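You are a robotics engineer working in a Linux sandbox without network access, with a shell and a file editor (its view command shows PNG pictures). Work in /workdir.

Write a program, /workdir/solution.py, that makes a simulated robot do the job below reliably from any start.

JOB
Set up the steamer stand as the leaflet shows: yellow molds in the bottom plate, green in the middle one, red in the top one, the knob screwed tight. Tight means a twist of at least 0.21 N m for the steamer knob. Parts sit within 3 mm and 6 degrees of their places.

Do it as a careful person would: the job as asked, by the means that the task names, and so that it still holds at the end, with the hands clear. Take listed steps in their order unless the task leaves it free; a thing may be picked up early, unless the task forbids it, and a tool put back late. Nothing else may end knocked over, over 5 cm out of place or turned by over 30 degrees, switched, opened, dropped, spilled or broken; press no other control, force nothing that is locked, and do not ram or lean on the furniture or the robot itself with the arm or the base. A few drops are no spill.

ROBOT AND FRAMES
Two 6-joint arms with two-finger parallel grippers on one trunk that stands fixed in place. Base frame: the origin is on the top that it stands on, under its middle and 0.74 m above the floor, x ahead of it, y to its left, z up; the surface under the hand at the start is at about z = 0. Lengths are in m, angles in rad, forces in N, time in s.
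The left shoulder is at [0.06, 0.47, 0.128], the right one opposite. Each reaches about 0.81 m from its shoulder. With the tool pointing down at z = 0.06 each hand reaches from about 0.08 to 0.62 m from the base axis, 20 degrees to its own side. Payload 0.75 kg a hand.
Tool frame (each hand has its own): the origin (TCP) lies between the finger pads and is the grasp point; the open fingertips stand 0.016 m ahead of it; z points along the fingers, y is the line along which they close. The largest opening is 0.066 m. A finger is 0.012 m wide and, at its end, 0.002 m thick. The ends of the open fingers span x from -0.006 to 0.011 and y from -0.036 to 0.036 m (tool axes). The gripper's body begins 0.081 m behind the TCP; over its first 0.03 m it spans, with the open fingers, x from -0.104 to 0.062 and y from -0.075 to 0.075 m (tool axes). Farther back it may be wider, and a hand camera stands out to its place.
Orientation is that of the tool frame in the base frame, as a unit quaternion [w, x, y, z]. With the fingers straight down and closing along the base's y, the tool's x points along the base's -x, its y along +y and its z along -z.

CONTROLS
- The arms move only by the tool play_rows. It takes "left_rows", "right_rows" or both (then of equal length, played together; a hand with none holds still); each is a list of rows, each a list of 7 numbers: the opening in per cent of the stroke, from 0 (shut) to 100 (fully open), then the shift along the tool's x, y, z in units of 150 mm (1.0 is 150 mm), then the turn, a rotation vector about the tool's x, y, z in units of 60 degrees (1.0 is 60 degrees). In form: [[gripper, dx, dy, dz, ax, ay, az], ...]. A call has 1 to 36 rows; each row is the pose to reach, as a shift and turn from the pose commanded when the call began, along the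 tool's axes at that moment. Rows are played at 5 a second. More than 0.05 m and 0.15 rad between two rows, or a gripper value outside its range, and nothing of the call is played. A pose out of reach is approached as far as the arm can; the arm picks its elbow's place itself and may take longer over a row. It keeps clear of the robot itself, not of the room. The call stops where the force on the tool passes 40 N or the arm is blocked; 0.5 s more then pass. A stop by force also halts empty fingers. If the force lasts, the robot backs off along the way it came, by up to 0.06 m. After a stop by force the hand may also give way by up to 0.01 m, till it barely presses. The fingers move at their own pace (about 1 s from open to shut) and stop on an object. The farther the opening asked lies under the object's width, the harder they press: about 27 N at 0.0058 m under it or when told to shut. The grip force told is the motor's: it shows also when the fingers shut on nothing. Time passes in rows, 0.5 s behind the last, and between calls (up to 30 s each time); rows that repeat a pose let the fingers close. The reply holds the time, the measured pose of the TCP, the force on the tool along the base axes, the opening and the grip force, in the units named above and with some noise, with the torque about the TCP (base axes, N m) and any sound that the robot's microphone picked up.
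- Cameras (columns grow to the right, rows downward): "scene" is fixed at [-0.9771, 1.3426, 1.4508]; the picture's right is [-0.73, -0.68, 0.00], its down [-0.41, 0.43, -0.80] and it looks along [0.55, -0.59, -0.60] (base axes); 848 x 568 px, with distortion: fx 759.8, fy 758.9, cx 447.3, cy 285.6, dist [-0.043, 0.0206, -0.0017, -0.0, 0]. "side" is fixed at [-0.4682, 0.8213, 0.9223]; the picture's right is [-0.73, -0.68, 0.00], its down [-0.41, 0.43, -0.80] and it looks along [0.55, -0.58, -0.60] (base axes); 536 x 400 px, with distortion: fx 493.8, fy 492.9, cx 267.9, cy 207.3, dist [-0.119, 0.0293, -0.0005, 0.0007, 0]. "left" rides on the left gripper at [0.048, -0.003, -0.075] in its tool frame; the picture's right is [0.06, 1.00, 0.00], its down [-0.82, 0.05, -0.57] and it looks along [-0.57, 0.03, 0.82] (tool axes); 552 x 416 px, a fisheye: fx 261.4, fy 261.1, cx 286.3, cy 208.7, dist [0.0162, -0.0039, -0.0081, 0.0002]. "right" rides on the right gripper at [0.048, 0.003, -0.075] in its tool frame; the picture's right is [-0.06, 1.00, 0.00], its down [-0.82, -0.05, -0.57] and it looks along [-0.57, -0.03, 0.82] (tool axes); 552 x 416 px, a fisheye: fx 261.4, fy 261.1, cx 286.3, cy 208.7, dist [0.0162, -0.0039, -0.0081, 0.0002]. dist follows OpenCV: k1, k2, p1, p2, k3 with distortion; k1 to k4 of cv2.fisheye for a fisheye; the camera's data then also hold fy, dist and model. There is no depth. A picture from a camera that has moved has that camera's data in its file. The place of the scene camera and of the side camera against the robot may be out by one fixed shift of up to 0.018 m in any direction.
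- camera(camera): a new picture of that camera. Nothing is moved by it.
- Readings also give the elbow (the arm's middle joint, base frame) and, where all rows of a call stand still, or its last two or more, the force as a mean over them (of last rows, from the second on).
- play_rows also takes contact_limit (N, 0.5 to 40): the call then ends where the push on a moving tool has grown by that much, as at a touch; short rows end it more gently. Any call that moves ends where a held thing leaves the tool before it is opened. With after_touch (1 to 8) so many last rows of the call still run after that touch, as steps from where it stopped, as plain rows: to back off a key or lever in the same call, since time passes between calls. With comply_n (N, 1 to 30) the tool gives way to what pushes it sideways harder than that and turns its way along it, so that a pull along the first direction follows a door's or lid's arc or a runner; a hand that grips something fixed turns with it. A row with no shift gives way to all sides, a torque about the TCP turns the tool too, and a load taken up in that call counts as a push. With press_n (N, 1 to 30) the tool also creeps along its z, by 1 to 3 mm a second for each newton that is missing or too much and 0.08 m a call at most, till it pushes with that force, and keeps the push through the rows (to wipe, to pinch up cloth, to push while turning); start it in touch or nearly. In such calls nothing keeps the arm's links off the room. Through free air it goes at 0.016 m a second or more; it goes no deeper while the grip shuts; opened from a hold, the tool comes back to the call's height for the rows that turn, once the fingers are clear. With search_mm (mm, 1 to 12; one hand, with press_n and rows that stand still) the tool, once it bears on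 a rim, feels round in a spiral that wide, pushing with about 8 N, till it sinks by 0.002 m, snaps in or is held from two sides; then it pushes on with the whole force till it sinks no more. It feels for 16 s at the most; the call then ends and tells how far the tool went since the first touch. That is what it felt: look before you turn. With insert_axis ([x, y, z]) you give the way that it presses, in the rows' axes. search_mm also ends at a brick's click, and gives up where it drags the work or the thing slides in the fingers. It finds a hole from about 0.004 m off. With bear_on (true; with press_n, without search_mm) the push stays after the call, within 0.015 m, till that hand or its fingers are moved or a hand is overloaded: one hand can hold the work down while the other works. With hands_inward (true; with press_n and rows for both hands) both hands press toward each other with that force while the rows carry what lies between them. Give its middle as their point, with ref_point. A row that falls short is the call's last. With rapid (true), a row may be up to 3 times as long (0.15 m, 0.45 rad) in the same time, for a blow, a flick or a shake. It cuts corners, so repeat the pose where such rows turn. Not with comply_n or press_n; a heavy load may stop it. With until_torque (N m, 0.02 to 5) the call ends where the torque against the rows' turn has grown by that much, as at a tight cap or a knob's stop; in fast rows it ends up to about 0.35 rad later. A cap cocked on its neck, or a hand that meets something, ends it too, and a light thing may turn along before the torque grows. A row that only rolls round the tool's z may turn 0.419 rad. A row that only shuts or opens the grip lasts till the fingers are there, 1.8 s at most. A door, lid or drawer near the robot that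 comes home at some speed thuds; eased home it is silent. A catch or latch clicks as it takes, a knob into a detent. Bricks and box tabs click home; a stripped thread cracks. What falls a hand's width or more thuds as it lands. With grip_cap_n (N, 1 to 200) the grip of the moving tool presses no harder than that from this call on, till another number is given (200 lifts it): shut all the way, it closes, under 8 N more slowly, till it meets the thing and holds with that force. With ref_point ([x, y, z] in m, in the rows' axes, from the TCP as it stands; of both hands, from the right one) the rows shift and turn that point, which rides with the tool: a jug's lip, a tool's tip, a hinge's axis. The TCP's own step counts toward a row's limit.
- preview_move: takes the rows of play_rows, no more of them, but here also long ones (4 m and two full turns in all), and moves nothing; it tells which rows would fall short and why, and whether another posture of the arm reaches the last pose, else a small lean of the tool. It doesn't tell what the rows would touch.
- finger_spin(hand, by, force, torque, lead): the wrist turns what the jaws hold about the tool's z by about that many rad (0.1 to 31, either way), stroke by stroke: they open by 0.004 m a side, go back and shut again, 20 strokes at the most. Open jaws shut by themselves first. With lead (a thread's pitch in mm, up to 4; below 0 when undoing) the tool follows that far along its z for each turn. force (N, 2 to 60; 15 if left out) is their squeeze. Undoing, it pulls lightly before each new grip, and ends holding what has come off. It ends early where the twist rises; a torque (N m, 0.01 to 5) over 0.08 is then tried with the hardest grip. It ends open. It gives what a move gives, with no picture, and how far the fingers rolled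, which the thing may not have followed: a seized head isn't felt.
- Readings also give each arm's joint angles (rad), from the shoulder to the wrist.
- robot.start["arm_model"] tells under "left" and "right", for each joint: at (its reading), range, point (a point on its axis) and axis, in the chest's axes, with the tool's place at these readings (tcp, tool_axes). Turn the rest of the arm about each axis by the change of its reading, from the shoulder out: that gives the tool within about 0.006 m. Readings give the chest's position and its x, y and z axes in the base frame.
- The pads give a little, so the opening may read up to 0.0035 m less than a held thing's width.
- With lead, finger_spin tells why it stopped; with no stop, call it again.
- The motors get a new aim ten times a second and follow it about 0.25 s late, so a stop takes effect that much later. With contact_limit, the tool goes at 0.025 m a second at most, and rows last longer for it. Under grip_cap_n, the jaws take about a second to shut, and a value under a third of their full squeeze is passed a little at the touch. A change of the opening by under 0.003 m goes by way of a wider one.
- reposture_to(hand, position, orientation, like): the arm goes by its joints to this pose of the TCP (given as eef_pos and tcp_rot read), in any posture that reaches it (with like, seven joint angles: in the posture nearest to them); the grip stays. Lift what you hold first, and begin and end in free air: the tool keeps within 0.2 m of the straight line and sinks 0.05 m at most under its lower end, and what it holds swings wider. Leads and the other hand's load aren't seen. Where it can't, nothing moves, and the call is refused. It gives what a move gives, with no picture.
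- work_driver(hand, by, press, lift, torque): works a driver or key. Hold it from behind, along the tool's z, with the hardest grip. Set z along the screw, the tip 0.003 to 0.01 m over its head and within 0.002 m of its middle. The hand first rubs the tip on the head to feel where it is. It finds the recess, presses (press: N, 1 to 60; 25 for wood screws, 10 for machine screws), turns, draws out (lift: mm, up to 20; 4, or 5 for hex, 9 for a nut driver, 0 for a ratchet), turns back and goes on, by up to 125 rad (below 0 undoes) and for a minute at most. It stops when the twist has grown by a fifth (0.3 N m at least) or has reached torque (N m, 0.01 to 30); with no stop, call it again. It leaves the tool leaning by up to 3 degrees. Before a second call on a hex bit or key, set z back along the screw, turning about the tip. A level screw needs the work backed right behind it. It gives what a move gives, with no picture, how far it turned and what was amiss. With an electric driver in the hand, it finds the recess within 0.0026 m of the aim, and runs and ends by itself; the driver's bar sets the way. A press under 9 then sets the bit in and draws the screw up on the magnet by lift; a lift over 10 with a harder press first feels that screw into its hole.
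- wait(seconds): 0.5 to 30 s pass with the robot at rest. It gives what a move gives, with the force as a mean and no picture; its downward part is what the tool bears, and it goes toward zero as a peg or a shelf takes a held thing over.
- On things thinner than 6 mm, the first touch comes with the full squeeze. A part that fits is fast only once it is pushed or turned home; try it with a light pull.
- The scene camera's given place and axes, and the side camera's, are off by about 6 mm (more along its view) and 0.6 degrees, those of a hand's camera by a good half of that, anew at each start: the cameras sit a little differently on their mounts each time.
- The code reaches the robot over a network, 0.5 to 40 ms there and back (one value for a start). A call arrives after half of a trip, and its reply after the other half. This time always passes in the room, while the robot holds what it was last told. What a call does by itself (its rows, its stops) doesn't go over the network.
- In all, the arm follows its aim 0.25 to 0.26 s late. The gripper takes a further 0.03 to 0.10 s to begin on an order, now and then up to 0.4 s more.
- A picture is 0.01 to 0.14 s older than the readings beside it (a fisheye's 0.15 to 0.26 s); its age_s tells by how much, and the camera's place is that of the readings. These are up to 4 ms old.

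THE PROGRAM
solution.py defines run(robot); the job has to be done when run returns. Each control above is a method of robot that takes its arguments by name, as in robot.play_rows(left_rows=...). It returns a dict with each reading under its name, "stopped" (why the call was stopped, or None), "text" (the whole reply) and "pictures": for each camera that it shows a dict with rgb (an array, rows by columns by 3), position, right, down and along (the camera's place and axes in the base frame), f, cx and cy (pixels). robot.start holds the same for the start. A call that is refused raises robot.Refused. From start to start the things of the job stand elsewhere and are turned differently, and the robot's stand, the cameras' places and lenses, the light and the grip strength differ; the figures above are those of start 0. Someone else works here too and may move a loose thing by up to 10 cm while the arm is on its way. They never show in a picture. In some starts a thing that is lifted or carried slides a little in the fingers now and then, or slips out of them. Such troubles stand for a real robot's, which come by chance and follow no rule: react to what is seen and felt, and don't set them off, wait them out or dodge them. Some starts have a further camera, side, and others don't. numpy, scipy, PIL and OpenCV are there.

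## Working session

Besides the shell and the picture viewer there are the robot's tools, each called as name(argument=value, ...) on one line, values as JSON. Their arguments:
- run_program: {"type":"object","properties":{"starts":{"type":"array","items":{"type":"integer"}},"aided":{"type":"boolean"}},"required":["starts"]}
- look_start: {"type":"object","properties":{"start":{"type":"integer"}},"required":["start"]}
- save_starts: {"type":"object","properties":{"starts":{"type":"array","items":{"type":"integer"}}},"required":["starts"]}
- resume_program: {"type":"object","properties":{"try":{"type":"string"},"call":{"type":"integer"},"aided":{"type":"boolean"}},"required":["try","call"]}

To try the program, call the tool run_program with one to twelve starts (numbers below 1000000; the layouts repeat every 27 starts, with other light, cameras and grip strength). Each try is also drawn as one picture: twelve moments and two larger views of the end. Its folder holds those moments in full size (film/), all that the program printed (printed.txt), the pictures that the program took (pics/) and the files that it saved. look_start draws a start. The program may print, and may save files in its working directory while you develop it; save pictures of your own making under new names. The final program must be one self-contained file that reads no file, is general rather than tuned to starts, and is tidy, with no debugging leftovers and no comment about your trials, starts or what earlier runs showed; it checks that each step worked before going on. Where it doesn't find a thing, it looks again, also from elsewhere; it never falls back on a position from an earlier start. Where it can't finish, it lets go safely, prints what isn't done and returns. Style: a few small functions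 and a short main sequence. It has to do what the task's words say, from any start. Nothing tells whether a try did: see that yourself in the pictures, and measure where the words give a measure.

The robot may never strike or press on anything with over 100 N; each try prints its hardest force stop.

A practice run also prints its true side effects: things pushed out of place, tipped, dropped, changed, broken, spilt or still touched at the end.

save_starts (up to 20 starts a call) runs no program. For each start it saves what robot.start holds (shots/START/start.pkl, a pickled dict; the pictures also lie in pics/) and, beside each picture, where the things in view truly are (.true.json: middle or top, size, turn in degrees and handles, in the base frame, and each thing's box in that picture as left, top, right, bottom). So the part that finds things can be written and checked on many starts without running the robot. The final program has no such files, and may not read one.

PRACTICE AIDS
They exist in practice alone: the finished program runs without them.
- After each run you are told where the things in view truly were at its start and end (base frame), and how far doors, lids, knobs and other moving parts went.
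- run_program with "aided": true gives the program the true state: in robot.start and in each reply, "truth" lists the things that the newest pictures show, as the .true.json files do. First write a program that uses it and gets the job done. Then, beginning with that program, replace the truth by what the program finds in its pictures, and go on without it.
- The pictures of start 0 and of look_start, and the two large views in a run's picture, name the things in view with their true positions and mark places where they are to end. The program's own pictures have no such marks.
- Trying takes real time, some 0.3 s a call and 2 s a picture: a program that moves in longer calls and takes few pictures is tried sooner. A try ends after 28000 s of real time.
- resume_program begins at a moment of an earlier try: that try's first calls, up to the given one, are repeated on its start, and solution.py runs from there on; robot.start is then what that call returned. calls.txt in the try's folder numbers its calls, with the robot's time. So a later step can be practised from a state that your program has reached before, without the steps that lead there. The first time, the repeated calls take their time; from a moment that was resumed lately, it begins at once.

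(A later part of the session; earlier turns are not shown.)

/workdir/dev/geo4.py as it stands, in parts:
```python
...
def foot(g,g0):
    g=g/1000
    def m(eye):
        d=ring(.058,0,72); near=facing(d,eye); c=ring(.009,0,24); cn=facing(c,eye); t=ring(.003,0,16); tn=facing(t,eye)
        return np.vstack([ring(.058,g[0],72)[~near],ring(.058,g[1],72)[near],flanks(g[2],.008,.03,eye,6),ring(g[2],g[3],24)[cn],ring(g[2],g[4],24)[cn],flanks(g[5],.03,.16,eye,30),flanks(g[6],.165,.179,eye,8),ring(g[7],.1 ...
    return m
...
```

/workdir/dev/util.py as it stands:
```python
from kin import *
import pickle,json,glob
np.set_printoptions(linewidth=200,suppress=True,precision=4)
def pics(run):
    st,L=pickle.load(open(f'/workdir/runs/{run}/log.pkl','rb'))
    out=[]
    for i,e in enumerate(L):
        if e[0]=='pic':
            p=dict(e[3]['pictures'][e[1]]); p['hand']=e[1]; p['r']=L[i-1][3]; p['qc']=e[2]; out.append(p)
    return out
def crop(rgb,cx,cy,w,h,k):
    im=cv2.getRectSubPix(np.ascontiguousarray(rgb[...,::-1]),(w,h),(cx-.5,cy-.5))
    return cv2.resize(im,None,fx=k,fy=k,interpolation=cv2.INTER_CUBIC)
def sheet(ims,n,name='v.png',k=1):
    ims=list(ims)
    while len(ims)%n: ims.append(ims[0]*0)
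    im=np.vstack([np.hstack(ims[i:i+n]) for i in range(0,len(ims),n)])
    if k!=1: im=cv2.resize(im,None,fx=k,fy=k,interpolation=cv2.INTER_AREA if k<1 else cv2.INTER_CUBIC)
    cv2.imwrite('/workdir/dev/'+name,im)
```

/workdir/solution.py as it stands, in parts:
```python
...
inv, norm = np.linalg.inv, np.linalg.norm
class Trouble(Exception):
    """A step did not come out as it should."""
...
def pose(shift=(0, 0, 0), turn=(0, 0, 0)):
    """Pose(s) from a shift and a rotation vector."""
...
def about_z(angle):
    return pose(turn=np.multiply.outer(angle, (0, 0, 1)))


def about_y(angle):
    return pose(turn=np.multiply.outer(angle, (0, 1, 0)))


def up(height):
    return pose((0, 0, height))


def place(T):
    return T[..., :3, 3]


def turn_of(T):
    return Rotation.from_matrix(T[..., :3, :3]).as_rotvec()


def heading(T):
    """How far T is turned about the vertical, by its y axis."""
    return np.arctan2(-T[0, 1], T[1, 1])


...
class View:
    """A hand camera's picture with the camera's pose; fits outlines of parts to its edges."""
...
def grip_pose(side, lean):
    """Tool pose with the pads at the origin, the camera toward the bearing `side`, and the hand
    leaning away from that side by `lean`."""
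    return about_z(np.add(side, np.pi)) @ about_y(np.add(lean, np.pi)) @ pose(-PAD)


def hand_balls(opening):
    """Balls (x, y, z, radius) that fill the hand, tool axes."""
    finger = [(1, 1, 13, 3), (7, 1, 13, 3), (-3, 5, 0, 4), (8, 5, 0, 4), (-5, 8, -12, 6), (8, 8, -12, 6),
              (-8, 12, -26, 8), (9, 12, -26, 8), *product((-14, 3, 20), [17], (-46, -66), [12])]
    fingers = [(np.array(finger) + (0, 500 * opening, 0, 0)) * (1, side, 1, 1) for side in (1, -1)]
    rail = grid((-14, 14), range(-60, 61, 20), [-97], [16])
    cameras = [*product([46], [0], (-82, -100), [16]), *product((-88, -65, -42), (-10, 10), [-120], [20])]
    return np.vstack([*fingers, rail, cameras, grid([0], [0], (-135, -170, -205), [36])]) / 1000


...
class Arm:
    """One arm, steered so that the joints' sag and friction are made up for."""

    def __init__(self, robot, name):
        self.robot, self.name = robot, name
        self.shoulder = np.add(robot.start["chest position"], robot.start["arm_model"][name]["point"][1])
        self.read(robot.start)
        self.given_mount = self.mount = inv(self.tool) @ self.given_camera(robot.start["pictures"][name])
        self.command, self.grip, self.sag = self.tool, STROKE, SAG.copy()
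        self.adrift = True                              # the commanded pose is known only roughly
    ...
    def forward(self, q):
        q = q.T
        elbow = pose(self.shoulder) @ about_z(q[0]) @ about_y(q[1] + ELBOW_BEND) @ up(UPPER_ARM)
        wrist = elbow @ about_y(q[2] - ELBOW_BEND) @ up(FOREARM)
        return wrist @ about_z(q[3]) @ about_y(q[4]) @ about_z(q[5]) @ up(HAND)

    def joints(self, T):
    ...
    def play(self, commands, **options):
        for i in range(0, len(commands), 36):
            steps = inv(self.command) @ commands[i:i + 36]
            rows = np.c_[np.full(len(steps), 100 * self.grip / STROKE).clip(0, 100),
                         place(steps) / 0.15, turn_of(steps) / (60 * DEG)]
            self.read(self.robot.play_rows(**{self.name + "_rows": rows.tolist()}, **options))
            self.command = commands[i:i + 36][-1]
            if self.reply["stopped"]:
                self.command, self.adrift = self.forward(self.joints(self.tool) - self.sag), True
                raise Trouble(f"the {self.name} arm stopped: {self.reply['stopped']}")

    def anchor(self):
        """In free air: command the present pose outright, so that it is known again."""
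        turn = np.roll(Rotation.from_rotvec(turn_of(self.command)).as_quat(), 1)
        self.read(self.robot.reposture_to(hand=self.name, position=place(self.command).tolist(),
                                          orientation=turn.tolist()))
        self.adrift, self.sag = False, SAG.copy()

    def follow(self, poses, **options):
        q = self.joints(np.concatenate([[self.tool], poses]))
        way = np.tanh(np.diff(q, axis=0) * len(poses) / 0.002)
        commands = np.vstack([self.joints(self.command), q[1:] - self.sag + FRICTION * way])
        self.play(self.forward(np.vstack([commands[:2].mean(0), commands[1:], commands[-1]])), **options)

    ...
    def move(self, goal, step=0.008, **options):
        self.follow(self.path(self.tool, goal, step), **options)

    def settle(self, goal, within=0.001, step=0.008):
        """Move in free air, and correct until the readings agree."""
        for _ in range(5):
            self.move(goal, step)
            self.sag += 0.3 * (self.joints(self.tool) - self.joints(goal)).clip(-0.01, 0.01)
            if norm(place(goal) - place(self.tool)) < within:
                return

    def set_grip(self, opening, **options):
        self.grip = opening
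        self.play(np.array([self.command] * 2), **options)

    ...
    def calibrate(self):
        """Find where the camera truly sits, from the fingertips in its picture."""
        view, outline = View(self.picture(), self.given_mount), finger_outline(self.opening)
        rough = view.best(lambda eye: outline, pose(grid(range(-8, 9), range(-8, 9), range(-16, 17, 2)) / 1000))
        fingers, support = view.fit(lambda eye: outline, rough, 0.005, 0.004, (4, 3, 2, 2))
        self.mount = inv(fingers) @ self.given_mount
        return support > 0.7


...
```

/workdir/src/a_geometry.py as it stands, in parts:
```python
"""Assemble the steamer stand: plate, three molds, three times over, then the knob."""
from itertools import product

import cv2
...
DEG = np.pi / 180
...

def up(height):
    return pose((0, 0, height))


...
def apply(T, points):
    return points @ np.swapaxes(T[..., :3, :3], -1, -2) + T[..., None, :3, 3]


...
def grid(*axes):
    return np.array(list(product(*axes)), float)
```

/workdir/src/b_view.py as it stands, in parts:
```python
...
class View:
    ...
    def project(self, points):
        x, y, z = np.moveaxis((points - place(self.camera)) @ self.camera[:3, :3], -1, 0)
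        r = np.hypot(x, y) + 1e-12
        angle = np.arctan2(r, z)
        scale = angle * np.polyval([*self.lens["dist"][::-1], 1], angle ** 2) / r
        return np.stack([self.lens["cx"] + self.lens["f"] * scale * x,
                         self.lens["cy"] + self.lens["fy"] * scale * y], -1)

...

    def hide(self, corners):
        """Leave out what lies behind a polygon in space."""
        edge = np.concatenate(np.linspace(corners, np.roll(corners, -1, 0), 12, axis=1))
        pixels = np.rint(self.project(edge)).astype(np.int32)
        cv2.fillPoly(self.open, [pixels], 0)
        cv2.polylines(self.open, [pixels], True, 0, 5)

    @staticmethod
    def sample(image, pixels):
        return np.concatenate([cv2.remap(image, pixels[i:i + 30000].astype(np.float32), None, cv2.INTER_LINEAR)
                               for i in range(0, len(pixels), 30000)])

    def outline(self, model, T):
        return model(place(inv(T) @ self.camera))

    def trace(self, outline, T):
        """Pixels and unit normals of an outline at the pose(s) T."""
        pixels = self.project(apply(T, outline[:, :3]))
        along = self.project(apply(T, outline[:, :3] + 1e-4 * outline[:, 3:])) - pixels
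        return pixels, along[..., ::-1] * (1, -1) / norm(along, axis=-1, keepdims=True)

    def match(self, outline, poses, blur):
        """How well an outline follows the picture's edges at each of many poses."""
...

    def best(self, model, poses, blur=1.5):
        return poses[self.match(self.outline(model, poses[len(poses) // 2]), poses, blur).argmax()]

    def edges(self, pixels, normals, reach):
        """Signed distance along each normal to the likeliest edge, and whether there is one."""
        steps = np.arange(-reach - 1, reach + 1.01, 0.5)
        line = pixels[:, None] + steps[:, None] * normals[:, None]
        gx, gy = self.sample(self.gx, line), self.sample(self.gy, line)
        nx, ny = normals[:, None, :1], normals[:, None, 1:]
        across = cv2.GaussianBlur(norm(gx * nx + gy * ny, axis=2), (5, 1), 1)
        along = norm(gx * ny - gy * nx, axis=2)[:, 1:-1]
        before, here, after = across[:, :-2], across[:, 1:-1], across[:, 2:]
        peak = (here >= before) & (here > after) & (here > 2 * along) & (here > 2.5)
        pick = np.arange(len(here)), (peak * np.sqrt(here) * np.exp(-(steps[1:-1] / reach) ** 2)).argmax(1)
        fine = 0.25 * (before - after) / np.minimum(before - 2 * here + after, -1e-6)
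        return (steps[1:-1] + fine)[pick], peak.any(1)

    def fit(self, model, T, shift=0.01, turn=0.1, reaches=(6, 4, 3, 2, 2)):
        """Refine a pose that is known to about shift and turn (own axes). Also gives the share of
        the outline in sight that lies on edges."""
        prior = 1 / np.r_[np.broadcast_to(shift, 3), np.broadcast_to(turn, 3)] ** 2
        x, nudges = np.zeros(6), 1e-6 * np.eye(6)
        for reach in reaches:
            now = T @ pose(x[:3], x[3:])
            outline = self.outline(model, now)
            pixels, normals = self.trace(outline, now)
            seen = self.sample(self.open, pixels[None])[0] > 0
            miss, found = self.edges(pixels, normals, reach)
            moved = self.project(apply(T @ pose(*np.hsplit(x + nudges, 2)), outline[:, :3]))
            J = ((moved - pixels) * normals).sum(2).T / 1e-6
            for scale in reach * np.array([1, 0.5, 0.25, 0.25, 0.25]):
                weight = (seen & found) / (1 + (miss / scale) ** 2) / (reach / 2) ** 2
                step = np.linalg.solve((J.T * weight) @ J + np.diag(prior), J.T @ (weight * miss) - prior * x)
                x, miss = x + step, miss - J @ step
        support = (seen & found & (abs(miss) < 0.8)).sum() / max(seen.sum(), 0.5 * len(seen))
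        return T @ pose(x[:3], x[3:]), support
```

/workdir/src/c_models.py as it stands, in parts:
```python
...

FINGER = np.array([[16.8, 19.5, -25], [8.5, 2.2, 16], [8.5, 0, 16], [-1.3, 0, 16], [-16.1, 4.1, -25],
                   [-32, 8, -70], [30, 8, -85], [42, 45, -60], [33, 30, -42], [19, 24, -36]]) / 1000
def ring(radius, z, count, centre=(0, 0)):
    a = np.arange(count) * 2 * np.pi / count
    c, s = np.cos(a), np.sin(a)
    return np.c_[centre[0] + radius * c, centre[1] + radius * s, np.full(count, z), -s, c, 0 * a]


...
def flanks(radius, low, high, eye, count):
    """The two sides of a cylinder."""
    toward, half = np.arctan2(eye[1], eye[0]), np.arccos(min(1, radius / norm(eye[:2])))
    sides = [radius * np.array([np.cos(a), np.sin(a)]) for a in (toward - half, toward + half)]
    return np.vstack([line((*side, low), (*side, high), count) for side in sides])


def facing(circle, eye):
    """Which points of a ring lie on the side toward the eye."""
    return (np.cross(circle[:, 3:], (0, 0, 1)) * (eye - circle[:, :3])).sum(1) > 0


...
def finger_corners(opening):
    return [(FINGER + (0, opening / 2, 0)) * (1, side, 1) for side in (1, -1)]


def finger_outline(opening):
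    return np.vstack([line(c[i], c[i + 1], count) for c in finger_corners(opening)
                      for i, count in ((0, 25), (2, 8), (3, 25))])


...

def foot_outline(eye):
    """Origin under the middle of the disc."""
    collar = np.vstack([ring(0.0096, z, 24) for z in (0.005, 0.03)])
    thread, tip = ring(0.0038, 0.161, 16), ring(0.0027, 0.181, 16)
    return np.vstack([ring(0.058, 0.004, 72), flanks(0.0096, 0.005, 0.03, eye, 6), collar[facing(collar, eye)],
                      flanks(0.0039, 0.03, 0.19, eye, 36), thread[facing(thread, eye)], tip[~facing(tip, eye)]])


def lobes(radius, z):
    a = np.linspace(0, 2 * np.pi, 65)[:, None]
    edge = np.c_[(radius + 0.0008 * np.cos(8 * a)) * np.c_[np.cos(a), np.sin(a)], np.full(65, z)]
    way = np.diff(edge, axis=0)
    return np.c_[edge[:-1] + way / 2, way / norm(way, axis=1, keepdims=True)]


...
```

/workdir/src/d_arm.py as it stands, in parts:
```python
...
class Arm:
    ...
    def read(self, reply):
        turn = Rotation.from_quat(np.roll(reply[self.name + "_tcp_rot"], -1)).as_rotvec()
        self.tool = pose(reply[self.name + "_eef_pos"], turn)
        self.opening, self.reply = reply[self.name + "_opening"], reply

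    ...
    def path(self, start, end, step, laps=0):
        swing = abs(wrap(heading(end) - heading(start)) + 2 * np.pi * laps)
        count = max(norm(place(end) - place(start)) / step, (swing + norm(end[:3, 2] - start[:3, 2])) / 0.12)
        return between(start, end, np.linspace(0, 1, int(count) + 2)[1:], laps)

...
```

View /workdir/dev/v.png

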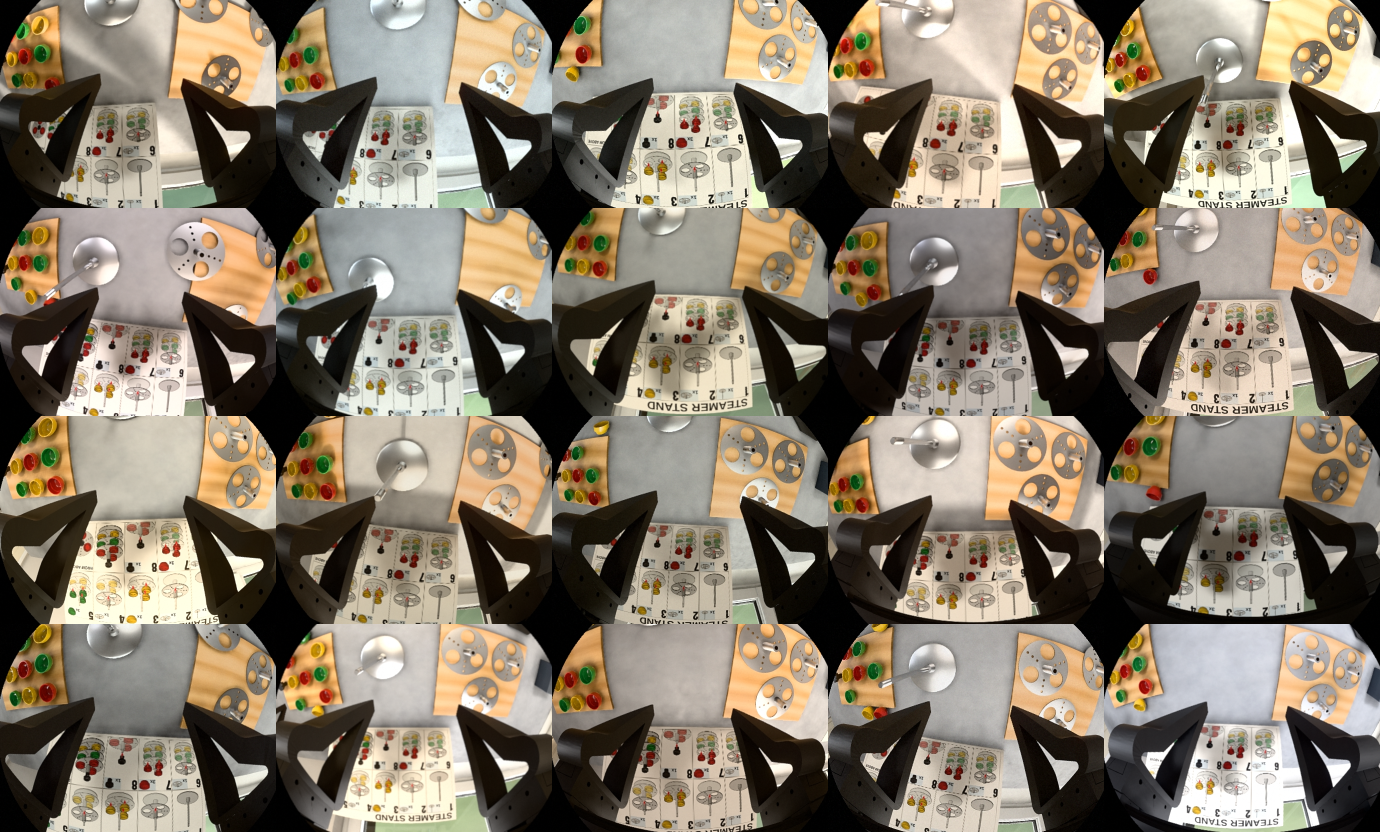

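```bash
cd /workdir; cat > dev/exp4.py <<'EOF'
def revive(robot):
    print(list(robot.start))
    s=dict(robot.start); s.update(robot.wait(seconds=.5))
    s['pictures']={h:robot.camera(camera=h)['pictures'][h] for h in('left','right')}
    s.setdefault('arm_model',{'left':{'point':[0,(.06,.47,0)]},'right':{'point':[0,(.06,-.47,0)]}})
    robot.start=s
def brief(r,h):
    print('  ',r['t'],r['stopped'],*[r[h+k] for k in('_eef_pos','_force','_moment','_opening')],r[h+'_joint angles'][-1],[l for l in r['text'].split('\n') if not l.startswith(('left','right','chest','t:','stopped'))])
def tr(robot,cam='right'):
    r=robot.camera(camera=cam); T=r['truth']
    print('   TRUE',[(t['name'][-4:],t['centre'],t['yaw'],t['tilt']) for t in T if t['name'][-4:] in('foot','knob')]); return {t['name'][-4:]:np.array(t['centre']) for t in T}
def run(robot):
    revive(robot)
    L,R=Arm(robot,'left'),Arm(robot,'right')
    L.move(pose((0,.06,.0))@L.tool,.03)
    R.move(up(.03)@R.tool); R.anchor()
    for k in range(8):
        T=tr(robot); K=pose(T['knob'])@up(.0175)
        q=R.joints(K@about_y(np.pi)); q[5]=-2.8; goal=R.forward(q)
        q0=R.joints(R.tool); q1=q0.copy(); q1[5]=-2.8
        R.follow(R.forward(np.linspace(q0,q1,42)[1:]))
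        R.settle(goal,.0007); R.set_grip(0); brief(R.reply,'right')
        R.play(np.array([R.command@up(.003)]*2)); brief(R.reply,'right')
        try:
            for j in range(2):
                R.play(np.array([R.command@about_z(a)@up(a*.002/6.28) for a in np.linspace(0,2.8,15)[1:]]),until_torque=.45); brief(R.reply,'right')
        except Trouble as e:
            brief(R.reply,'right'); tr(robot); R.set_grip(.05); tr(robot); break
        R.set_grip(.05)
EOF
cat src/[a-d]_*.py dev/exp4.py > solution.py
```

```text
(no output)
```

resume_program(try="008_start7", call=44, aided=true)

```text
start 7: the program ran to its end; ended at 255 s after 104 calls; force stops 0; side effects: none; picture: runs/009_start7/film.png
truly, at the start (base frame, m): steamer foot middle [0.197, -0.049, 0.091], turned 129.0 degrees; steamer plate middle [0.276, 0.344, 0.033], turned -90.0 degrees; batter mold middle [0.2, -0.196, 0.014], turned -90.0 degrees; batter mold middle [0.34, -0.344, 0.024], turned -90.0 degrees; batter mold middle [0.41, -0.277, 0.024], turned -90.0 degrees; steamer plate middle [0.276, 0.196, 0.033], turned -90.0 degrees; batter mold middle [0.206, -0.273, 0.018], turned -19.0 degrees; batter mold middle [0.34, -0.21, 0.024], turned -90.0 degrees; batter mold middle [0.41, -0.344, 0.024], turned -90.0 degrees; steamer plate middle [0.406, 0.27, 0.033], turned -30.0 degrees; batter mold middle [0.27, -0.344, 0.024], turned -90.0 degrees; batter mold middle [0.34, -0.277, 0.024], turned -90.0 degrees; batter mold middle [0.41, -0.21, 0.024], turned -90.0 degrees; steamer knob middle [0.34, -0.415, 0.028], turned -90.0 degrees; steamer mold board middle [0.34, -0.31, 0.005], turned -90.0 degrees; steamer stand leaflet middle [0.606, 0.004,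 0.133], turned -90.0 degrees
truly, at the end (base frame, m): steamer foot middle [0.234, -0.047, 0.091], turned 92.0 degrees; steamer plate middle [0.276, 0.344, 0.033], turned -90.0 degrees; batter mold middle [0.2, -0.196, 0.014], turned -90.0 degrees; batter mold middle [0.34, -0.344, 0.024], turned -90.0 degrees; batter mold middle [0.41, -0.277, 0.024], turned -90.0 degrees; steamer plate middle [0.276, 0.196, 0.033], turned -90.0 degrees; batter mold middle [0.206, -0.273, 0.018], turned -19.0 degrees; batter mold middle [0.34, -0.21, 0.024], turned -90.0 degrees; batter mold middle [0.41, -0.344, 0.024], turned -90.0 degrees; steamer plate middle [0.406, 0.27, 0.033], turned -30.0 degrees; batter mold middle [0.27, -0.344, 0.024], turned -90.0 degrees; batter mold middle [0.34, -0.277, 0.024], turned -90.0 degrees; batter mold middle [0.41, -0.21, 0.024], turned -90.0 degrees; steamer knob middle [0.234, -0.047, 0.182], turned -60.0 degrees; steamer plate board middle [0.34, 0.27, 0.005], turned -90.0 degrees; steamer mold board middle [0.34, -0.31, 0.005], turned -90.0 degrees
 [0.2063, -0.0477, 0.2042] [0.4, 3.0, 1.2] [0.03, 0.37, 0.14] 0.0314 -0.016 []
   133.1 None [0.2089, -0.049, 0.2027] [1.7, 0.3, 0.4] [-0.01, 0.26, 0.12] 0.0314 2.787 []
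   TRUE [('foot', [0.212, -0.05, 0.091], 112.0, 0), ('knob', [0.212, -0.05, 0.187], 102.0, 0)]
   147.4 None [0.2119, -0.048, 0.2048] [0.5, 6.2, -0.6] [-0.12, 0.02, 0.05] 0.0311 -2.801 []
   148.3 None [0.212, -0.0478, 0.2047] [2.4, 9.3, 5.0] [-0.32, -0.06, 0.03] 0.0311 -2.801 []
   151.6 None [0.2117, -0.049, 0.2044] [-0.7, 0.4, 0.2] [0.02, 0.26, 0.13] 0.031 -0.012 []
   154.9 None [0.2143, -0.0483, 0.2045] [3.8, 6.6, 4.0] [-0.17, 0.32, 0.09] 0.031 2.787 []
   TRUE [('foot', [0.221, -0.05, 0.091], 102.0, 0), ('knob', [0.221, -0.05, 0.186], 140.0, 0)]
   172.6 None [0.2192, -0.049, 0.2042] [-2.8, -5.7, 0.4] [-0.1, 0.02, 0.07] 0.0314 -2.8 []
   173.5 None [0.2193, -0.0483, 0.2038] [0.9, 2.8, 7.1] [-0.33, -0.08, 0.07] 0.0314 -2.8 []
   176.8 None [0.2179, -0.0488, 0.2031] [-1.6, -1.1, 4.7] [-0.19, 0.24, 0.14] 0.0314 -0.007 []
   180.2 None [0.22, -0.0463, 0.2028] [2.3, 4.7, 8.6] [-0.18, 0.53, 0.16] 0.0311 2.794 []
   TRUE [('foot', [0.226, -0.048, 0.091], 95.0, 0), ('knob', [0.226, -0.048, 0.185], -179.0, 0)]
   197.8 None [0.2249, -0.0464, 0.2027] [-2.1, -5.4, -0.9] [-0.14, -0.1, 0.12] 0.0312 -2.8 []
   198.7 None [0.2249, -0.0463, 0.2027] [1.3, 2.0, 5.7] [-0.41, -0.07, 0.12] 0.0312 -2.8 []
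   202.1 None [0.2242, -0.046, 0.2017] [1.1, 1.4, 5.9] [-0.03, 0.18, 0.15] 0.0312 -0.007 []
   205.4 None [0.225, -0.0448, 0.2015] [1.0, 1.7, 2.0] [-0.06, 0.27, 0.12] 0.0311 2.791 []
   TRUE [('foot', [0.23, -0.046, 0.091], 93.0, 0), ('knob', [0.23, -0.046, 0.183], -142.0, 0)]
   219.7 None [0.2293, -0.0459, 0.2009] [-1.4, -0.3, 0.1] [-0.13, 0.03, 0.04] 0.0314 -2.801 []
   220.7 None [0.2295, -0.0451, 0.2009] [0.9, 5.7, 3.0] [-0.31, -0.06, 0.04] 0.0314 -2.801 []
   224.0 None [0.2291, -0.0456, 0.2004] [0.8, 1.2, 0.1] [-0.03, 0.38, 0.11] 0.0312 -0.009 []
   227.3 None [0.2291, -0.0453, 0.1991] [1.3, 2.4, 2.4] [-0.13, 0.54, 0.23] 0.0312 2.786 []
   TRUE [('foot', [0.232, -0.047, 0.091], 43.0, 0), ('knob', [0.232, -0.047, 0.183], -100.0, 0)]
   244.9 None [0.2299, -0.0472, 0.1996] [-3.5, -7.5, -2.1] [0.18, -0.07, -0.04] 0.0314 -2.8 []
   245.8 None [0.2299, -0.0471, 0.1996] [-2.0, -2.3, 0.4] [-0.1, 0.0, -0.02] 0.0314 -2.8 []
   250.3 None [0.2289, -0.0461, 0.1992] [-1.1, -1.2, 1.3] [0.05, 0.36, 0.22] 0.0313 -0.01 []
   253.6 None [0.2314, -0.0458, 0.1992] [0.5, 0.7, 3.8] [-0.15, 0.27, 0.32] 0.0313 2.779 []
```

```bash
cd /workdir; head -n 17 runs/009_start7/printed.txt
```

```text
['stopped', 'text', 't', 'left_eef_pos', 'left_tcp_rot', 'left_force', 'left_mean force', 'left_moment', 'left_opening', 'left_grip_force', 'left_joint angles', 'left_elbow', 'right_eef_pos', 'right_tcp_rot', 'right_force', 'right_mean force', 'right_moment', 'right_opening', 'right_grip_force', 'right_joint angles', 'right_elbow', "right joints allow a turn about the tool's z of", 'chest position', 'chest axes', 'truth', 'pictures', 'arm_model']
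   TRUE [('foot', [0.197, -0.048, 0.091], 129.0, 0), ('knob', [0.197, -0.048, 0.19], -16.0, 0)]
   75.1 None [0.1956, -0.0478, 0.2096] [-1.7, -1.6, -0.7] [-0.03, -0.02, -0.01] 0.0316 -2.8 []
   76.0 None [0.1957, -0.047, 0.2092] [0.8, 6.0, 4.5] [-0.15, 0.1, -0.02] 0.0316 -2.8 []
   79.5 None [0.1966, -0.0475, 0.2083] [2.5, 5.8, 3.5] [-0.02, 0.46, 0.11] 0.0314 -0.003 []
   82.8 None [0.1973, -0.0469, 0.2077] [1.1, 3.6, 1.9] [0.0, 0.32, 0.14] 0.0314 2.787 []
   TRUE [('foot', [0.204, -0.048, 0.091], 122.0, 0), ('knob', [0.204, -0.048, 0.189], 22.0, 0)]
   100.4 None [0.2029, -0.0466, 0.2071] [-1.4, -3.9, 0.2] [-0.03, -0.1, -0.07] 0.0311 -2.805 []
   101.3 None [0.2031, -0.0459, 0.2069] [0.3, 2.9, 5.9] [-0.34, -0.18, -0.02] 0.0311 -2.805 []
   104.7 None [0.2013, -0.0475, 0.2055] [-0.9, -2.7, 5.2] [0.02, 0.3, 0.14] 0.031 -0.017 []
   108.0 None [0.2019, -0.0449, 0.2048] [1.0, 2.2, 3.7] [-0.15, 0.34, 0.09] 0.031 2.786 []
   TRUE [('foot', [0.208, -0.047, 0.091], 119.0, 0), ('knob', [0.208, -0.047, 0.188], 63.0, 0)]
   125.6 None [0.2063, -0.0473, 0.2047] [-0.1, 5.7, 1.2] [-0.23, 0.0, -0.11] 0.0314 -2.801 []
   126.5 None [0.2066, -0.0471, 0.2047] [1.5, 7.8, 5.4] [-0.28, -0.09, -0.1] 0.0314 -2.801 []
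   129.8 None [0.2063, -0.0477, 0.2042] [0.4, 3.0, 1.2] [0.03, 0.37, 0.14] 0.0314 -0.016 []
   133.1 None [0.2089, -0.049, 0.2027] [1.7, 0.3, 0.4] [-0.01, 0.26, 0.12] 0.0314 2.787 []
   TRUE [('foot', [0.212, -0.05, 0.091], 112.0, 0), ('knob', [0.212, -0.05, 0.187], 102.0, 0)]
```

```bash
cd /workdir; mkdir -p old; cp -r src old/src1
python3 - <<'EOF'
import re
p='src/a_geometry.py'; s=open(p).read()
s=s.replace("from itertools import product\n","from collections import namedtuple\nfrom functools import partial\nfrom itertools import product\n")
s=s.replace('''    return np.array(list(product(*axes)), float)
''','''    return np.stack(np.meshgrid(*axes, indexing="ij"), -1).reshape(-1, len(axes)).astype(float)


def spread(limit, step):
    return np.arange(-limit, limit + step / 2, step)


def sweep(x=0, y=0, z=0, rx=0, ry=0, rz=0):
    """Poses for all combinations of these shifts (mm) and turns (degrees)."""
    values = grid(x, y, z, rx, ry, rz)
    return pose(values[:, :3] / 1000, values[:, 3:] * DEG)
''')
s=s.replace('''def up(height):
    return pose((0, 0, height))''','''def up(height):
    return pose(np.multiply.outer(height, (0, 0, 1)))''')
open(p,'w').write(s)

p='src/b_view.py'; s=open(p).read()
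a=s.index('    def hide('); b=s.index('    @staticmethod')
s=s[:a]+'''    def hide(self, *loops):
        """Leave out what lies behind a polygon in space; further loops are holes in it."""
        edges = [np.concatenate(np.linspace(loop, np.roll(loop, -1, 0), 8, axis=1)) for loop in loops]
        pixels = [np.rint(self.project(edge)).astype(np.int32) for edge in edges]
        cv2.fillPoly(self.open, pixels, 0)
        cv2.polylines(self.open, pixels, True, 0, 5)

'''+s[b:]
a=s.index('    def best('); b=s.index('    def edges(')
s=s[:a]+s[b:]
a=s.index('    def fit(')
s=s[:a]+'''    def compare(self, model, T, nudged, reach):
        """For each outline point: how it moves with the nudges, how far off its edge is, whether
        there is one, and whether it is in sight."""
        outline = self.outline(model, T)
        pixels, normals = self.trace(outline, T)
        motion = ((self.project(apply(nudged, outline[:, :3])) - pixels) * normals).sum(2).T
        return motion, *self.edges(pixels, normals, reach), self.sample(self.open, pixels[None])[0] > 0


def best(views, model, poses, blur=1.5):
    """The pose at which the model's outline matches the pictures best."""
    return poses[sum(v.match(v.outline(model, poses[len(poses) // 2]), poses, blur) for v in views).argmax()]


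def fit(views, model, T, shift=0.01, turn=0.1, reaches=(6, 4, 3, 2, 2)):
    """Refine a pose that is known to about shift and turn (own axes). Also gives the share of the
    outline in sight that lies on edges."""
    prior = 1 / np.r_[np.broadcast_to(shift, 3), np.broadcast_to(turn, 3)] ** 2
    x, nudges = np.zeros(6), 1e-6 * np.eye(7, 6, -1)
    for reach in reaches:
        poses = T @ pose(*np.hsplit(x + nudges, 2))
        parts = [view.compare(model, poses[0], poses[1:], reach) for view in views]
        motion, miss, found, seen = map(np.concatenate, zip(*parts))
        J = motion / 1e-6
        for scale in reach * np.array([1, 0.5, 0.25, 0.25, 0.25]):
            weight = (seen & found) / (1 + (miss / scale) ** 2) / (reach / 2) ** 2
            step = np.linalg.solve((J.T * weight) @ J + np.diag(prior), J.T @ (weight * miss) - prior * x)
            x, miss = x + step, miss - J @ step
    support = (seen & found & (abs(miss) < 0.8)).sum() / max(seen.sum(), 0.4 * len(seen))
    return T @ pose(x[:3], x[3:]), support


'''
open(p,'w').write(s)
EOF
python3 - <<'EOF'
import sys; sys.path.insert(0,'/workdir/dev')
import cv2,numpy as np,glob
from util import *
P=[p for p in pics('004_start0') if p['hand']=='right']; print(len(P))
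sheet([p['rgb'][...,::-1] for p in P[:12]],4,k=.7)
EOF
```

```text
15
```

View /workdir/dev/v.png

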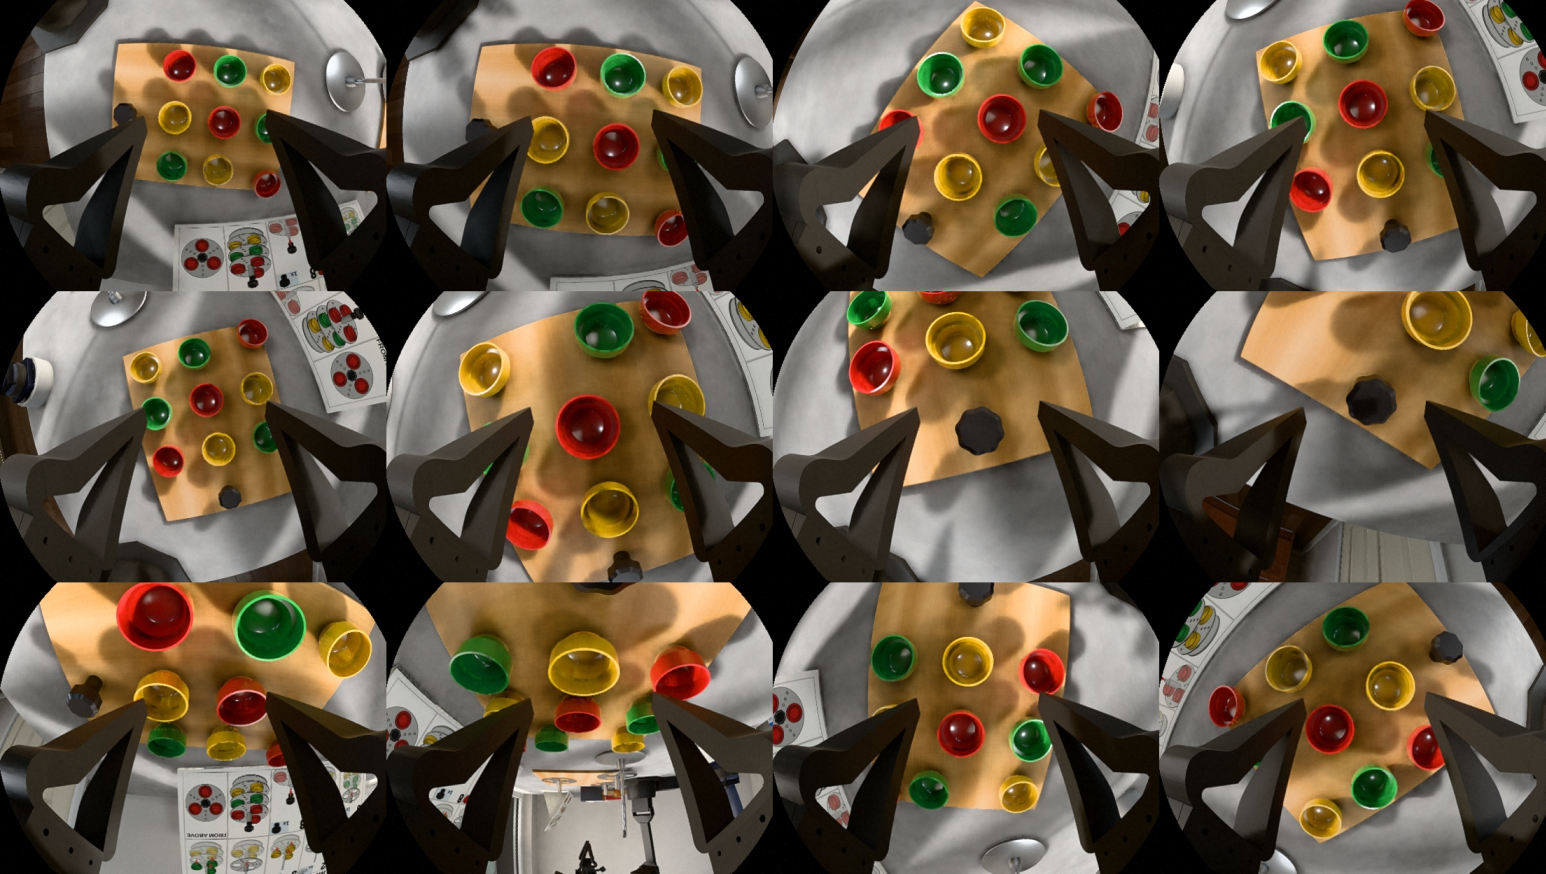

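```bash
cd /workdir; python3 - <<'EOF'
p='src/c_models.py'; s=open(p).read()
a=s.index('def foot_outline'); b=s.index('def lobes')
s=s[:a]+'''def rod_outline(plates, eye):
    """The rod and the topmost hub or collar; origin at the rod's tip."""
    hub = COLLAR + plates * TIER - ROD
    thread, tip = ring(0.0038, -0.02, 16 * (plates < 3)), ring(0.0027, 0, 16)
    return np.vstack([flanks(0.0039, hub, 0, eye, 36 - 9 * plates), thread[facing(thread, eye)], tip[~facing(tip, eye)],
                      flanks(0.009 if plates else 0.0096, hub - 0.027, hub, eye, 8)])


def foot_outline(eye):
    """Origin under the middle of the disc."""
    collar = np.vstack([ring(0.0096, z, 24) for z in (0.005, COLLAR)])
    rod = rod_outline(0, eye - (0, 0, ROD)) + (0, 0, ROD, 0, 0, 0)
    return np.vstack([ring(0.058, 0.004, 72), collar[facing(collar, eye)], rod])


'''+s[b:]
s=s.replace("a = np.arange(count) * 2 * np.pi / count","a = np.linspace(0, 2 * np.pi, count, endpoint=False)")
s=s.replace("FINGER = np.array","ROD, COLLAR, TIER = 0.181, 0.03, 0.045                  # heights of the rod, the collar and a plate with its hub\nFINGER = np.array")
open(p,'w').write(s)
EOF
cat > src/d_arm.py <<'EOF'
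# ---------------------------------------------------------------- arms

UPPER_ARM, FOREARM, HAND, ELBOW_BEND = 0.30585, 0.3, 0.19974, 0.196
JOINT_LOW = np.array([-3.0, -1.6, 0.33, -2.0, 0.25, -3.0])
JOINT_HIGH = np.array([3.0, 1.2, 2.95, 2.0, 2.15, 3.0])
SAG = np.array([0, 12, 10, 0, 1, 0]) / 1000             # rad by which the joints rest past their command
FRICTION = np.array([4.5, 8.5, 8.5, 3.5, 3, 5]) / 1000  # rad by which they trail it
STROKE = 0.066
PAD = np.array([0.004, 0, 0.010])                       # middle of the pads, tool axes
FOREARM_BALLS = grid(0, 0, np.arange(-0.2, 0, 0.04), 0.033)


def grip_pose(side, lean):
    """Tool pose with the pads at the origin, the camera toward the bearing `side`, and the hand
    leaning away from that side by `lean` (degrees)."""
    return about_z(np.add(side, 180) * DEG) @ about_y(np.add(lean, 180) * DEG) @ pose(-PAD)


def hand_balls(opening):
    """Balls (x, y, z, radius) that fill the hand, tool axes."""
    finger = [(1, 1, 13, 3), (7, 1, 13, 3), (-3, 5, 0, 4), (8, 5, 0, 4), (-5, 8, -12, 6), (8, 8, -12, 6),
              (-8, 12, -26, 8), (9, 12, -26, 8), *product((-14, 3, 20), [17], (-46, -66), [12])]
    fingers = [(np.array(finger) + (0, 500 * opening, 0, 0)) * (1, side, 1, 1) for side in (1, -1)]
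    rail = grid((-14, 14), range(-60, 61, 20), -97, 16)
    cameras = grid(46, 0, (-82, -100), 16), grid((-88, -65, -42), (-10, 10), -120, 20)
    return np.vstack([*fingers, rail, *cameras, grid(0, 0, (-135, -170, -205), 36)]) / 1000


def clearance(balls, poses, posts):
    """Least gap from balls, at each of the poses, to upright cylinders (x, y, radius, top), in units
    of a comfortable margin, which is wider for the larger balls."""
    points = apply(poses, balls[:, :3])[..., None, :]
    aside = np.hypot(points[..., 0] - posts[:, 0], points[..., 1] - posts[:, 1]) - posts[:, 2]
    above = points[..., 2] - posts[:, 3]
    distance = np.hypot(aside.clip(0), above.clip(0)) + np.maximum(aside, above).clip(max=0)
    return ((distance.min(-1) - balls[:, 3]) / (0.001 + 0.6 * balls[:, 3])).min(-1)


def straight(start, end, step):
    """Poses on the straight way between two."""
    shift, turn = place(end) - place(start), turn_of(inv(start) @ end)
    shares = np.linspace(0, 1, int(max(norm(shift) / step, norm(turn) / 0.1)) + 2)[1:, None]
    return pose(shares * shift) @ start @ pose(turn=shares * turn)


class Arm:
    """One arm, steered so that the joints' sag and friction are made up for."""

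    def __init__(self, robot, name):
        self.robot, self.name = robot, name
        self.shoulder = np.add(robot.start["chest position"], robot.start["arm_model"][name]["point"][1])
        self.read(robot.start)
        camera = robot.start["pictures"][name]
        axes = np.transpose([camera[key] for key in ("right", "down", "along")])
        self.given_mount = self.mount = inv(self.tool) @ pose(camera["position"], turn_of(axes))
        self.command, self.grip, self.sag = self.tool, STROKE, SAG.copy()
        self.adrift = True                              # the commanded pose is known only roughly
        self.load, self.held = None, None               # the part in the fingers and its pose in tool axes

    def read(self, reply):
        turn = Rotation.from_quat(np.roll(reply[self.name + "_tcp_rot"], -1)).as_rotvec()
        self.tool = pose(reply[self.name + "_eef_pos"], turn)
        self.opening, self.reply = reply[self.name + "_opening"], reply

    def wrist(self, q):
        elbow = pose(self.shoulder) @ about_z(q.T[0]) @ about_y(q.T[1] + ELBOW_BEND) @ up(UPPER_ARM)
        return elbow @ about_y(q.T[2] - ELBOW_BEND) @ up(FOREARM)

    def forward(self, q):
        return self.wrist(q) @ about_z(q.T[3]) @ about_y(q.T[4]) @ about_z(q.T[5]) @ up(HAND)

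    def joints(self, T):
        x, y, z = (place(T @ up(-HAND)) - self.shoulder).T
        span = np.sqrt(x * x + y * y + z * z)
        bend = np.arccos(np.clip((span ** 2 - UPPER_ARM ** 2 - FOREARM ** 2) / (2 * UPPER_ARM * FOREARM), -1, 1))
        raised = np.arccos(z / span) - np.arctan2(FOREARM * np.sin(bend), UPPER_ARM + FOREARM * np.cos(bend))
        W = (inv(about_z(np.arctan2(y, x)) @ about_y(raised + bend)) @ T).T
        return np.array([np.arctan2(y, x), raised - ELBOW_BEND, bend + ELBOW_BEND, np.arctan2(W[2, 1], W[2, 0]),
                         np.arccos(W[2, 2].clip(-1, 1)), np.arctan2(W[1, 2], -W[0, 2])]).T

    def room(self, q, balls, posts):
        return np.minimum(clearance(balls, self.forward(q), posts), clearance(FOREARM_BALLS, self.wrist(q), posts))

    def rate(self, poses, opening, posts, rise):
        """How good tool poses are that must also be reached higher by `rise`; under 0 is impossible."""
        q = self.joints(poses)
        both = np.array([q, self.joints(up(rise) @ poses)])
        slack = np.minimum(both - JOINT_LOW, JOINT_HIGH - both).min((0, 2))
        ease = np.minimum(slack / 0.3, self.room(q, hand_balls(opening), posts))
        return np.tanh(1.5 * ease) * (1 - 0.03 * abs(q[:, 5]) - 0.03 * abs(q[:, 3]))

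    def play(self, commands, **options):
        for i in range(0, len(commands), 36):
            steps = inv(self.command) @ commands[i:i + 36]
            rows = np.c_[np.full(len(steps), 100 * self.grip / STROKE).clip(0, 100),
                         place(steps) / 0.15, turn_of(steps) / (60 * DEG)]
            self.read(self.robot.play_rows(**{self.name + "_rows": rows.tolist()}, **options))
            self.command = commands[i:i + 36][-1]
            if self.reply["stopped"]:
                self.command, self.adrift = self.tool, True
                raise Trouble(f"the {self.name} arm stopped: {self.reply['stopped']}")

    def anchor(self):
        """In free air: command the present pose outright, so that it is known again."""
        turn = np.roll(Rotation.from_rotvec(turn_of(self.command)).as_quat(), 1)
        self.read(self.robot.reposture_to(hand=self.name, position=place(self.command).tolist(),
                                          orientation=turn.tolist()))
        self.adrift, self.sag = False, SAG.copy()

    def follow(self, q, **options):
        way = np.tanh(np.diff([self.joints(self.tool), *q], axis=0) * len(q) / 0.002)
        commands = np.vstack([self.joints(self.command), q - self.sag + FRICTION * way])
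        self.play(self.forward(np.vstack([commands[:2].mean(0), commands[1:], commands[-1]])), **options)

    def move(self, goal, step=0.008, **options):
        self.follow(self.joints(straight(self.tool, goal, step)).clip(JOINT_LOW, JOINT_HIGH), **options)

    def settle(self, goal, within=0.001):
        """Move in free air, and correct until the readings agree."""
        for _ in range(6):
            self.move(goal)
            self.sag += 0.3 * (self.joints(self.tool) - self.joints(goal)).clip(-0.01, 0.01)
            if norm(place(goal) - place(self.tool)) < within:
                return

    def route(self, goal, height):
        """Joint angles for going up to a height, across, and down to the goal."""
        ends = [up(np.linspace(0, max(0, height - T[2, 3]), 8)) @ T for T in (self.tool, goal)]
        rise, fall = [self.joints(T).clip(JOINT_LOW, JOINT_HIGH) for T in ends]
        q = np.vstack([rise, np.linspace(rise[-1], fall[-1], 30), fall[::-1]])
        steps = inv(self.forward(q[:-1])) @ self.forward(q[1:])
        rows = np.cumsum([0, *np.maximum(norm(place(steps), axis=1) / 0.02, norm(turn_of(steps), axis=1) / 0.11)])
        return np.transpose([np.interp(np.linspace(0, rows[-1], int(rows[-1]) + 2), rows, angle) for angle in q.T])

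    def travel(self, goal, posts):
        """Go to a pose by the lowest way that is clear."""
        balls = hand_balls(self.opening)
        if self.load:
            shape = self.load.kind.balls
            balls = np.vstack([balls, np.c_[apply(self.held, shape[:, :3]), shape[:, 3]]])
        routes = [self.route(goal, height) for height in np.arange(0.03, 0.3, 0.02)]
        rooms = [self.room(q, balls, posts) for q in routes]
        choice = np.argmin([((1.5 - room).clip(0) ** 2).sum() + 0.1 * i for i, room in enumerate(rooms)])
        if rooms[choice].min() < min(0, rooms[choice][0] - 0.5):
            raise Trouble(f"the {self.name} arm has no clear way")
        self.follow(routes[choice][1:])

    def set_grip(self, opening, **options):
        self.grip = opening
        self.play(np.array([self.command] * 2), **options)

    def picture(self):
        return self.robot.camera(camera=self.name)["pictures"][self.name]

    def look(self):
        view = View(self.picture(), self.tool @ self.mount)
        for corners in finger_corners(self.opening):
            view.hide(apply(self.tool, corners))
        return view

    def calibrate(self):
        """Find where the camera truly sits, from the fingertips in its picture."""
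        views, outline = [View(self.picture(), self.given_mount)], finger_outline(self.opening)
        rough = best(views, lambda eye: outline, sweep(spread(8, 1), spread(8, 1), spread(16, 2)))
        fingers, support = fit(views, lambda eye: outline, rough, 0.005, 0.004, (4, 3, 2, 2))
        self.mount = inv(fingers) @ self.given_mount
        return support > 0.7


EOF
cat > dev/log.py <<'EOF'
import pickle
LOG=[]; TRUTH={}
def _picture(self):
    r=self.robot.camera(camera=self.name); p=r['pictures'][self.name]; self.truth=r.get('truth')
    import sys; f=sys._getframe(2)
    LOG.append(dict(lens={k:v for k,v in p.items() if k!='rgb'},hand=self.name,tool=self.tool,mount=self.mount,opening=self.opening,truth=self.truth,tag=f.f_code.co_name,t=self.reply['t'],load=self.load and self.load.kind.name,held=self.held))
    pickle.dump(LOG,open('views.pkl','wb'))
    return p
Arm.picture=_picture
def fmt(T): return f'{(place(T)*1000).round(1)} t{(T[:2,2]/DEG).round(1)} h{heading(T)/DEG:.1f}'
np.set_printoptions(linewidth=200,suppress=True,precision=4)
EOF
cat > dev/exp5.py <<'EOF'
def run(robot):
    L,R=Arm(robot,'left'),Arm(robot,'right')
    T0=robot.start['truth']; foot=[t for t in T0 if 'foot' in t['name']][0]['centre']
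    posts=np.array([(0,0,9,.04),(0,0,.055,.12),(0,0,.035,2),(.06,.47,.1,.15),(.06,-.47,.1,.15),(*foot[:2],.004,.181)]+[(9.46+z/2,0,9,z+.03) for z in np.arange(0,.25,.03)])
    for a,s in ((L,1),(R,-1)):
        a.move(up(.03)@a.tool); a.anchor(); print(a.calibrate())
        for p,side,lean in (((.27,.12*s,.24),160*s,0),((.24,.28*s,.24),180,0),((.38,.28*s,.24),180,0)):
            a.travel(pose(p)@grip_pose(side,lean),posts); a.look()
    M=[t for t in T0 if 'batter' in t['name']]
    M=sorted(M,key=lambda t:-t['tilt']+t['centre'][2])[:3]
    for t in M:
        for side,lean,h in ((180,-10,.09),(180,-35,.05),(-130,-20,.05),(0,20,.07)):
            G=pose(t['centre'])@up(h)@grip_pose(side,lean)
            if R.rate(G[None],.066,posts,0)[0]>.1:
                try: R.travel(G,posts); R.look()
                except Trouble as e: print(e)
EOF
cat src/[a-d]_*.py dev/log.py dev/exp5.py > solution.py
```

```text
(no output)
```

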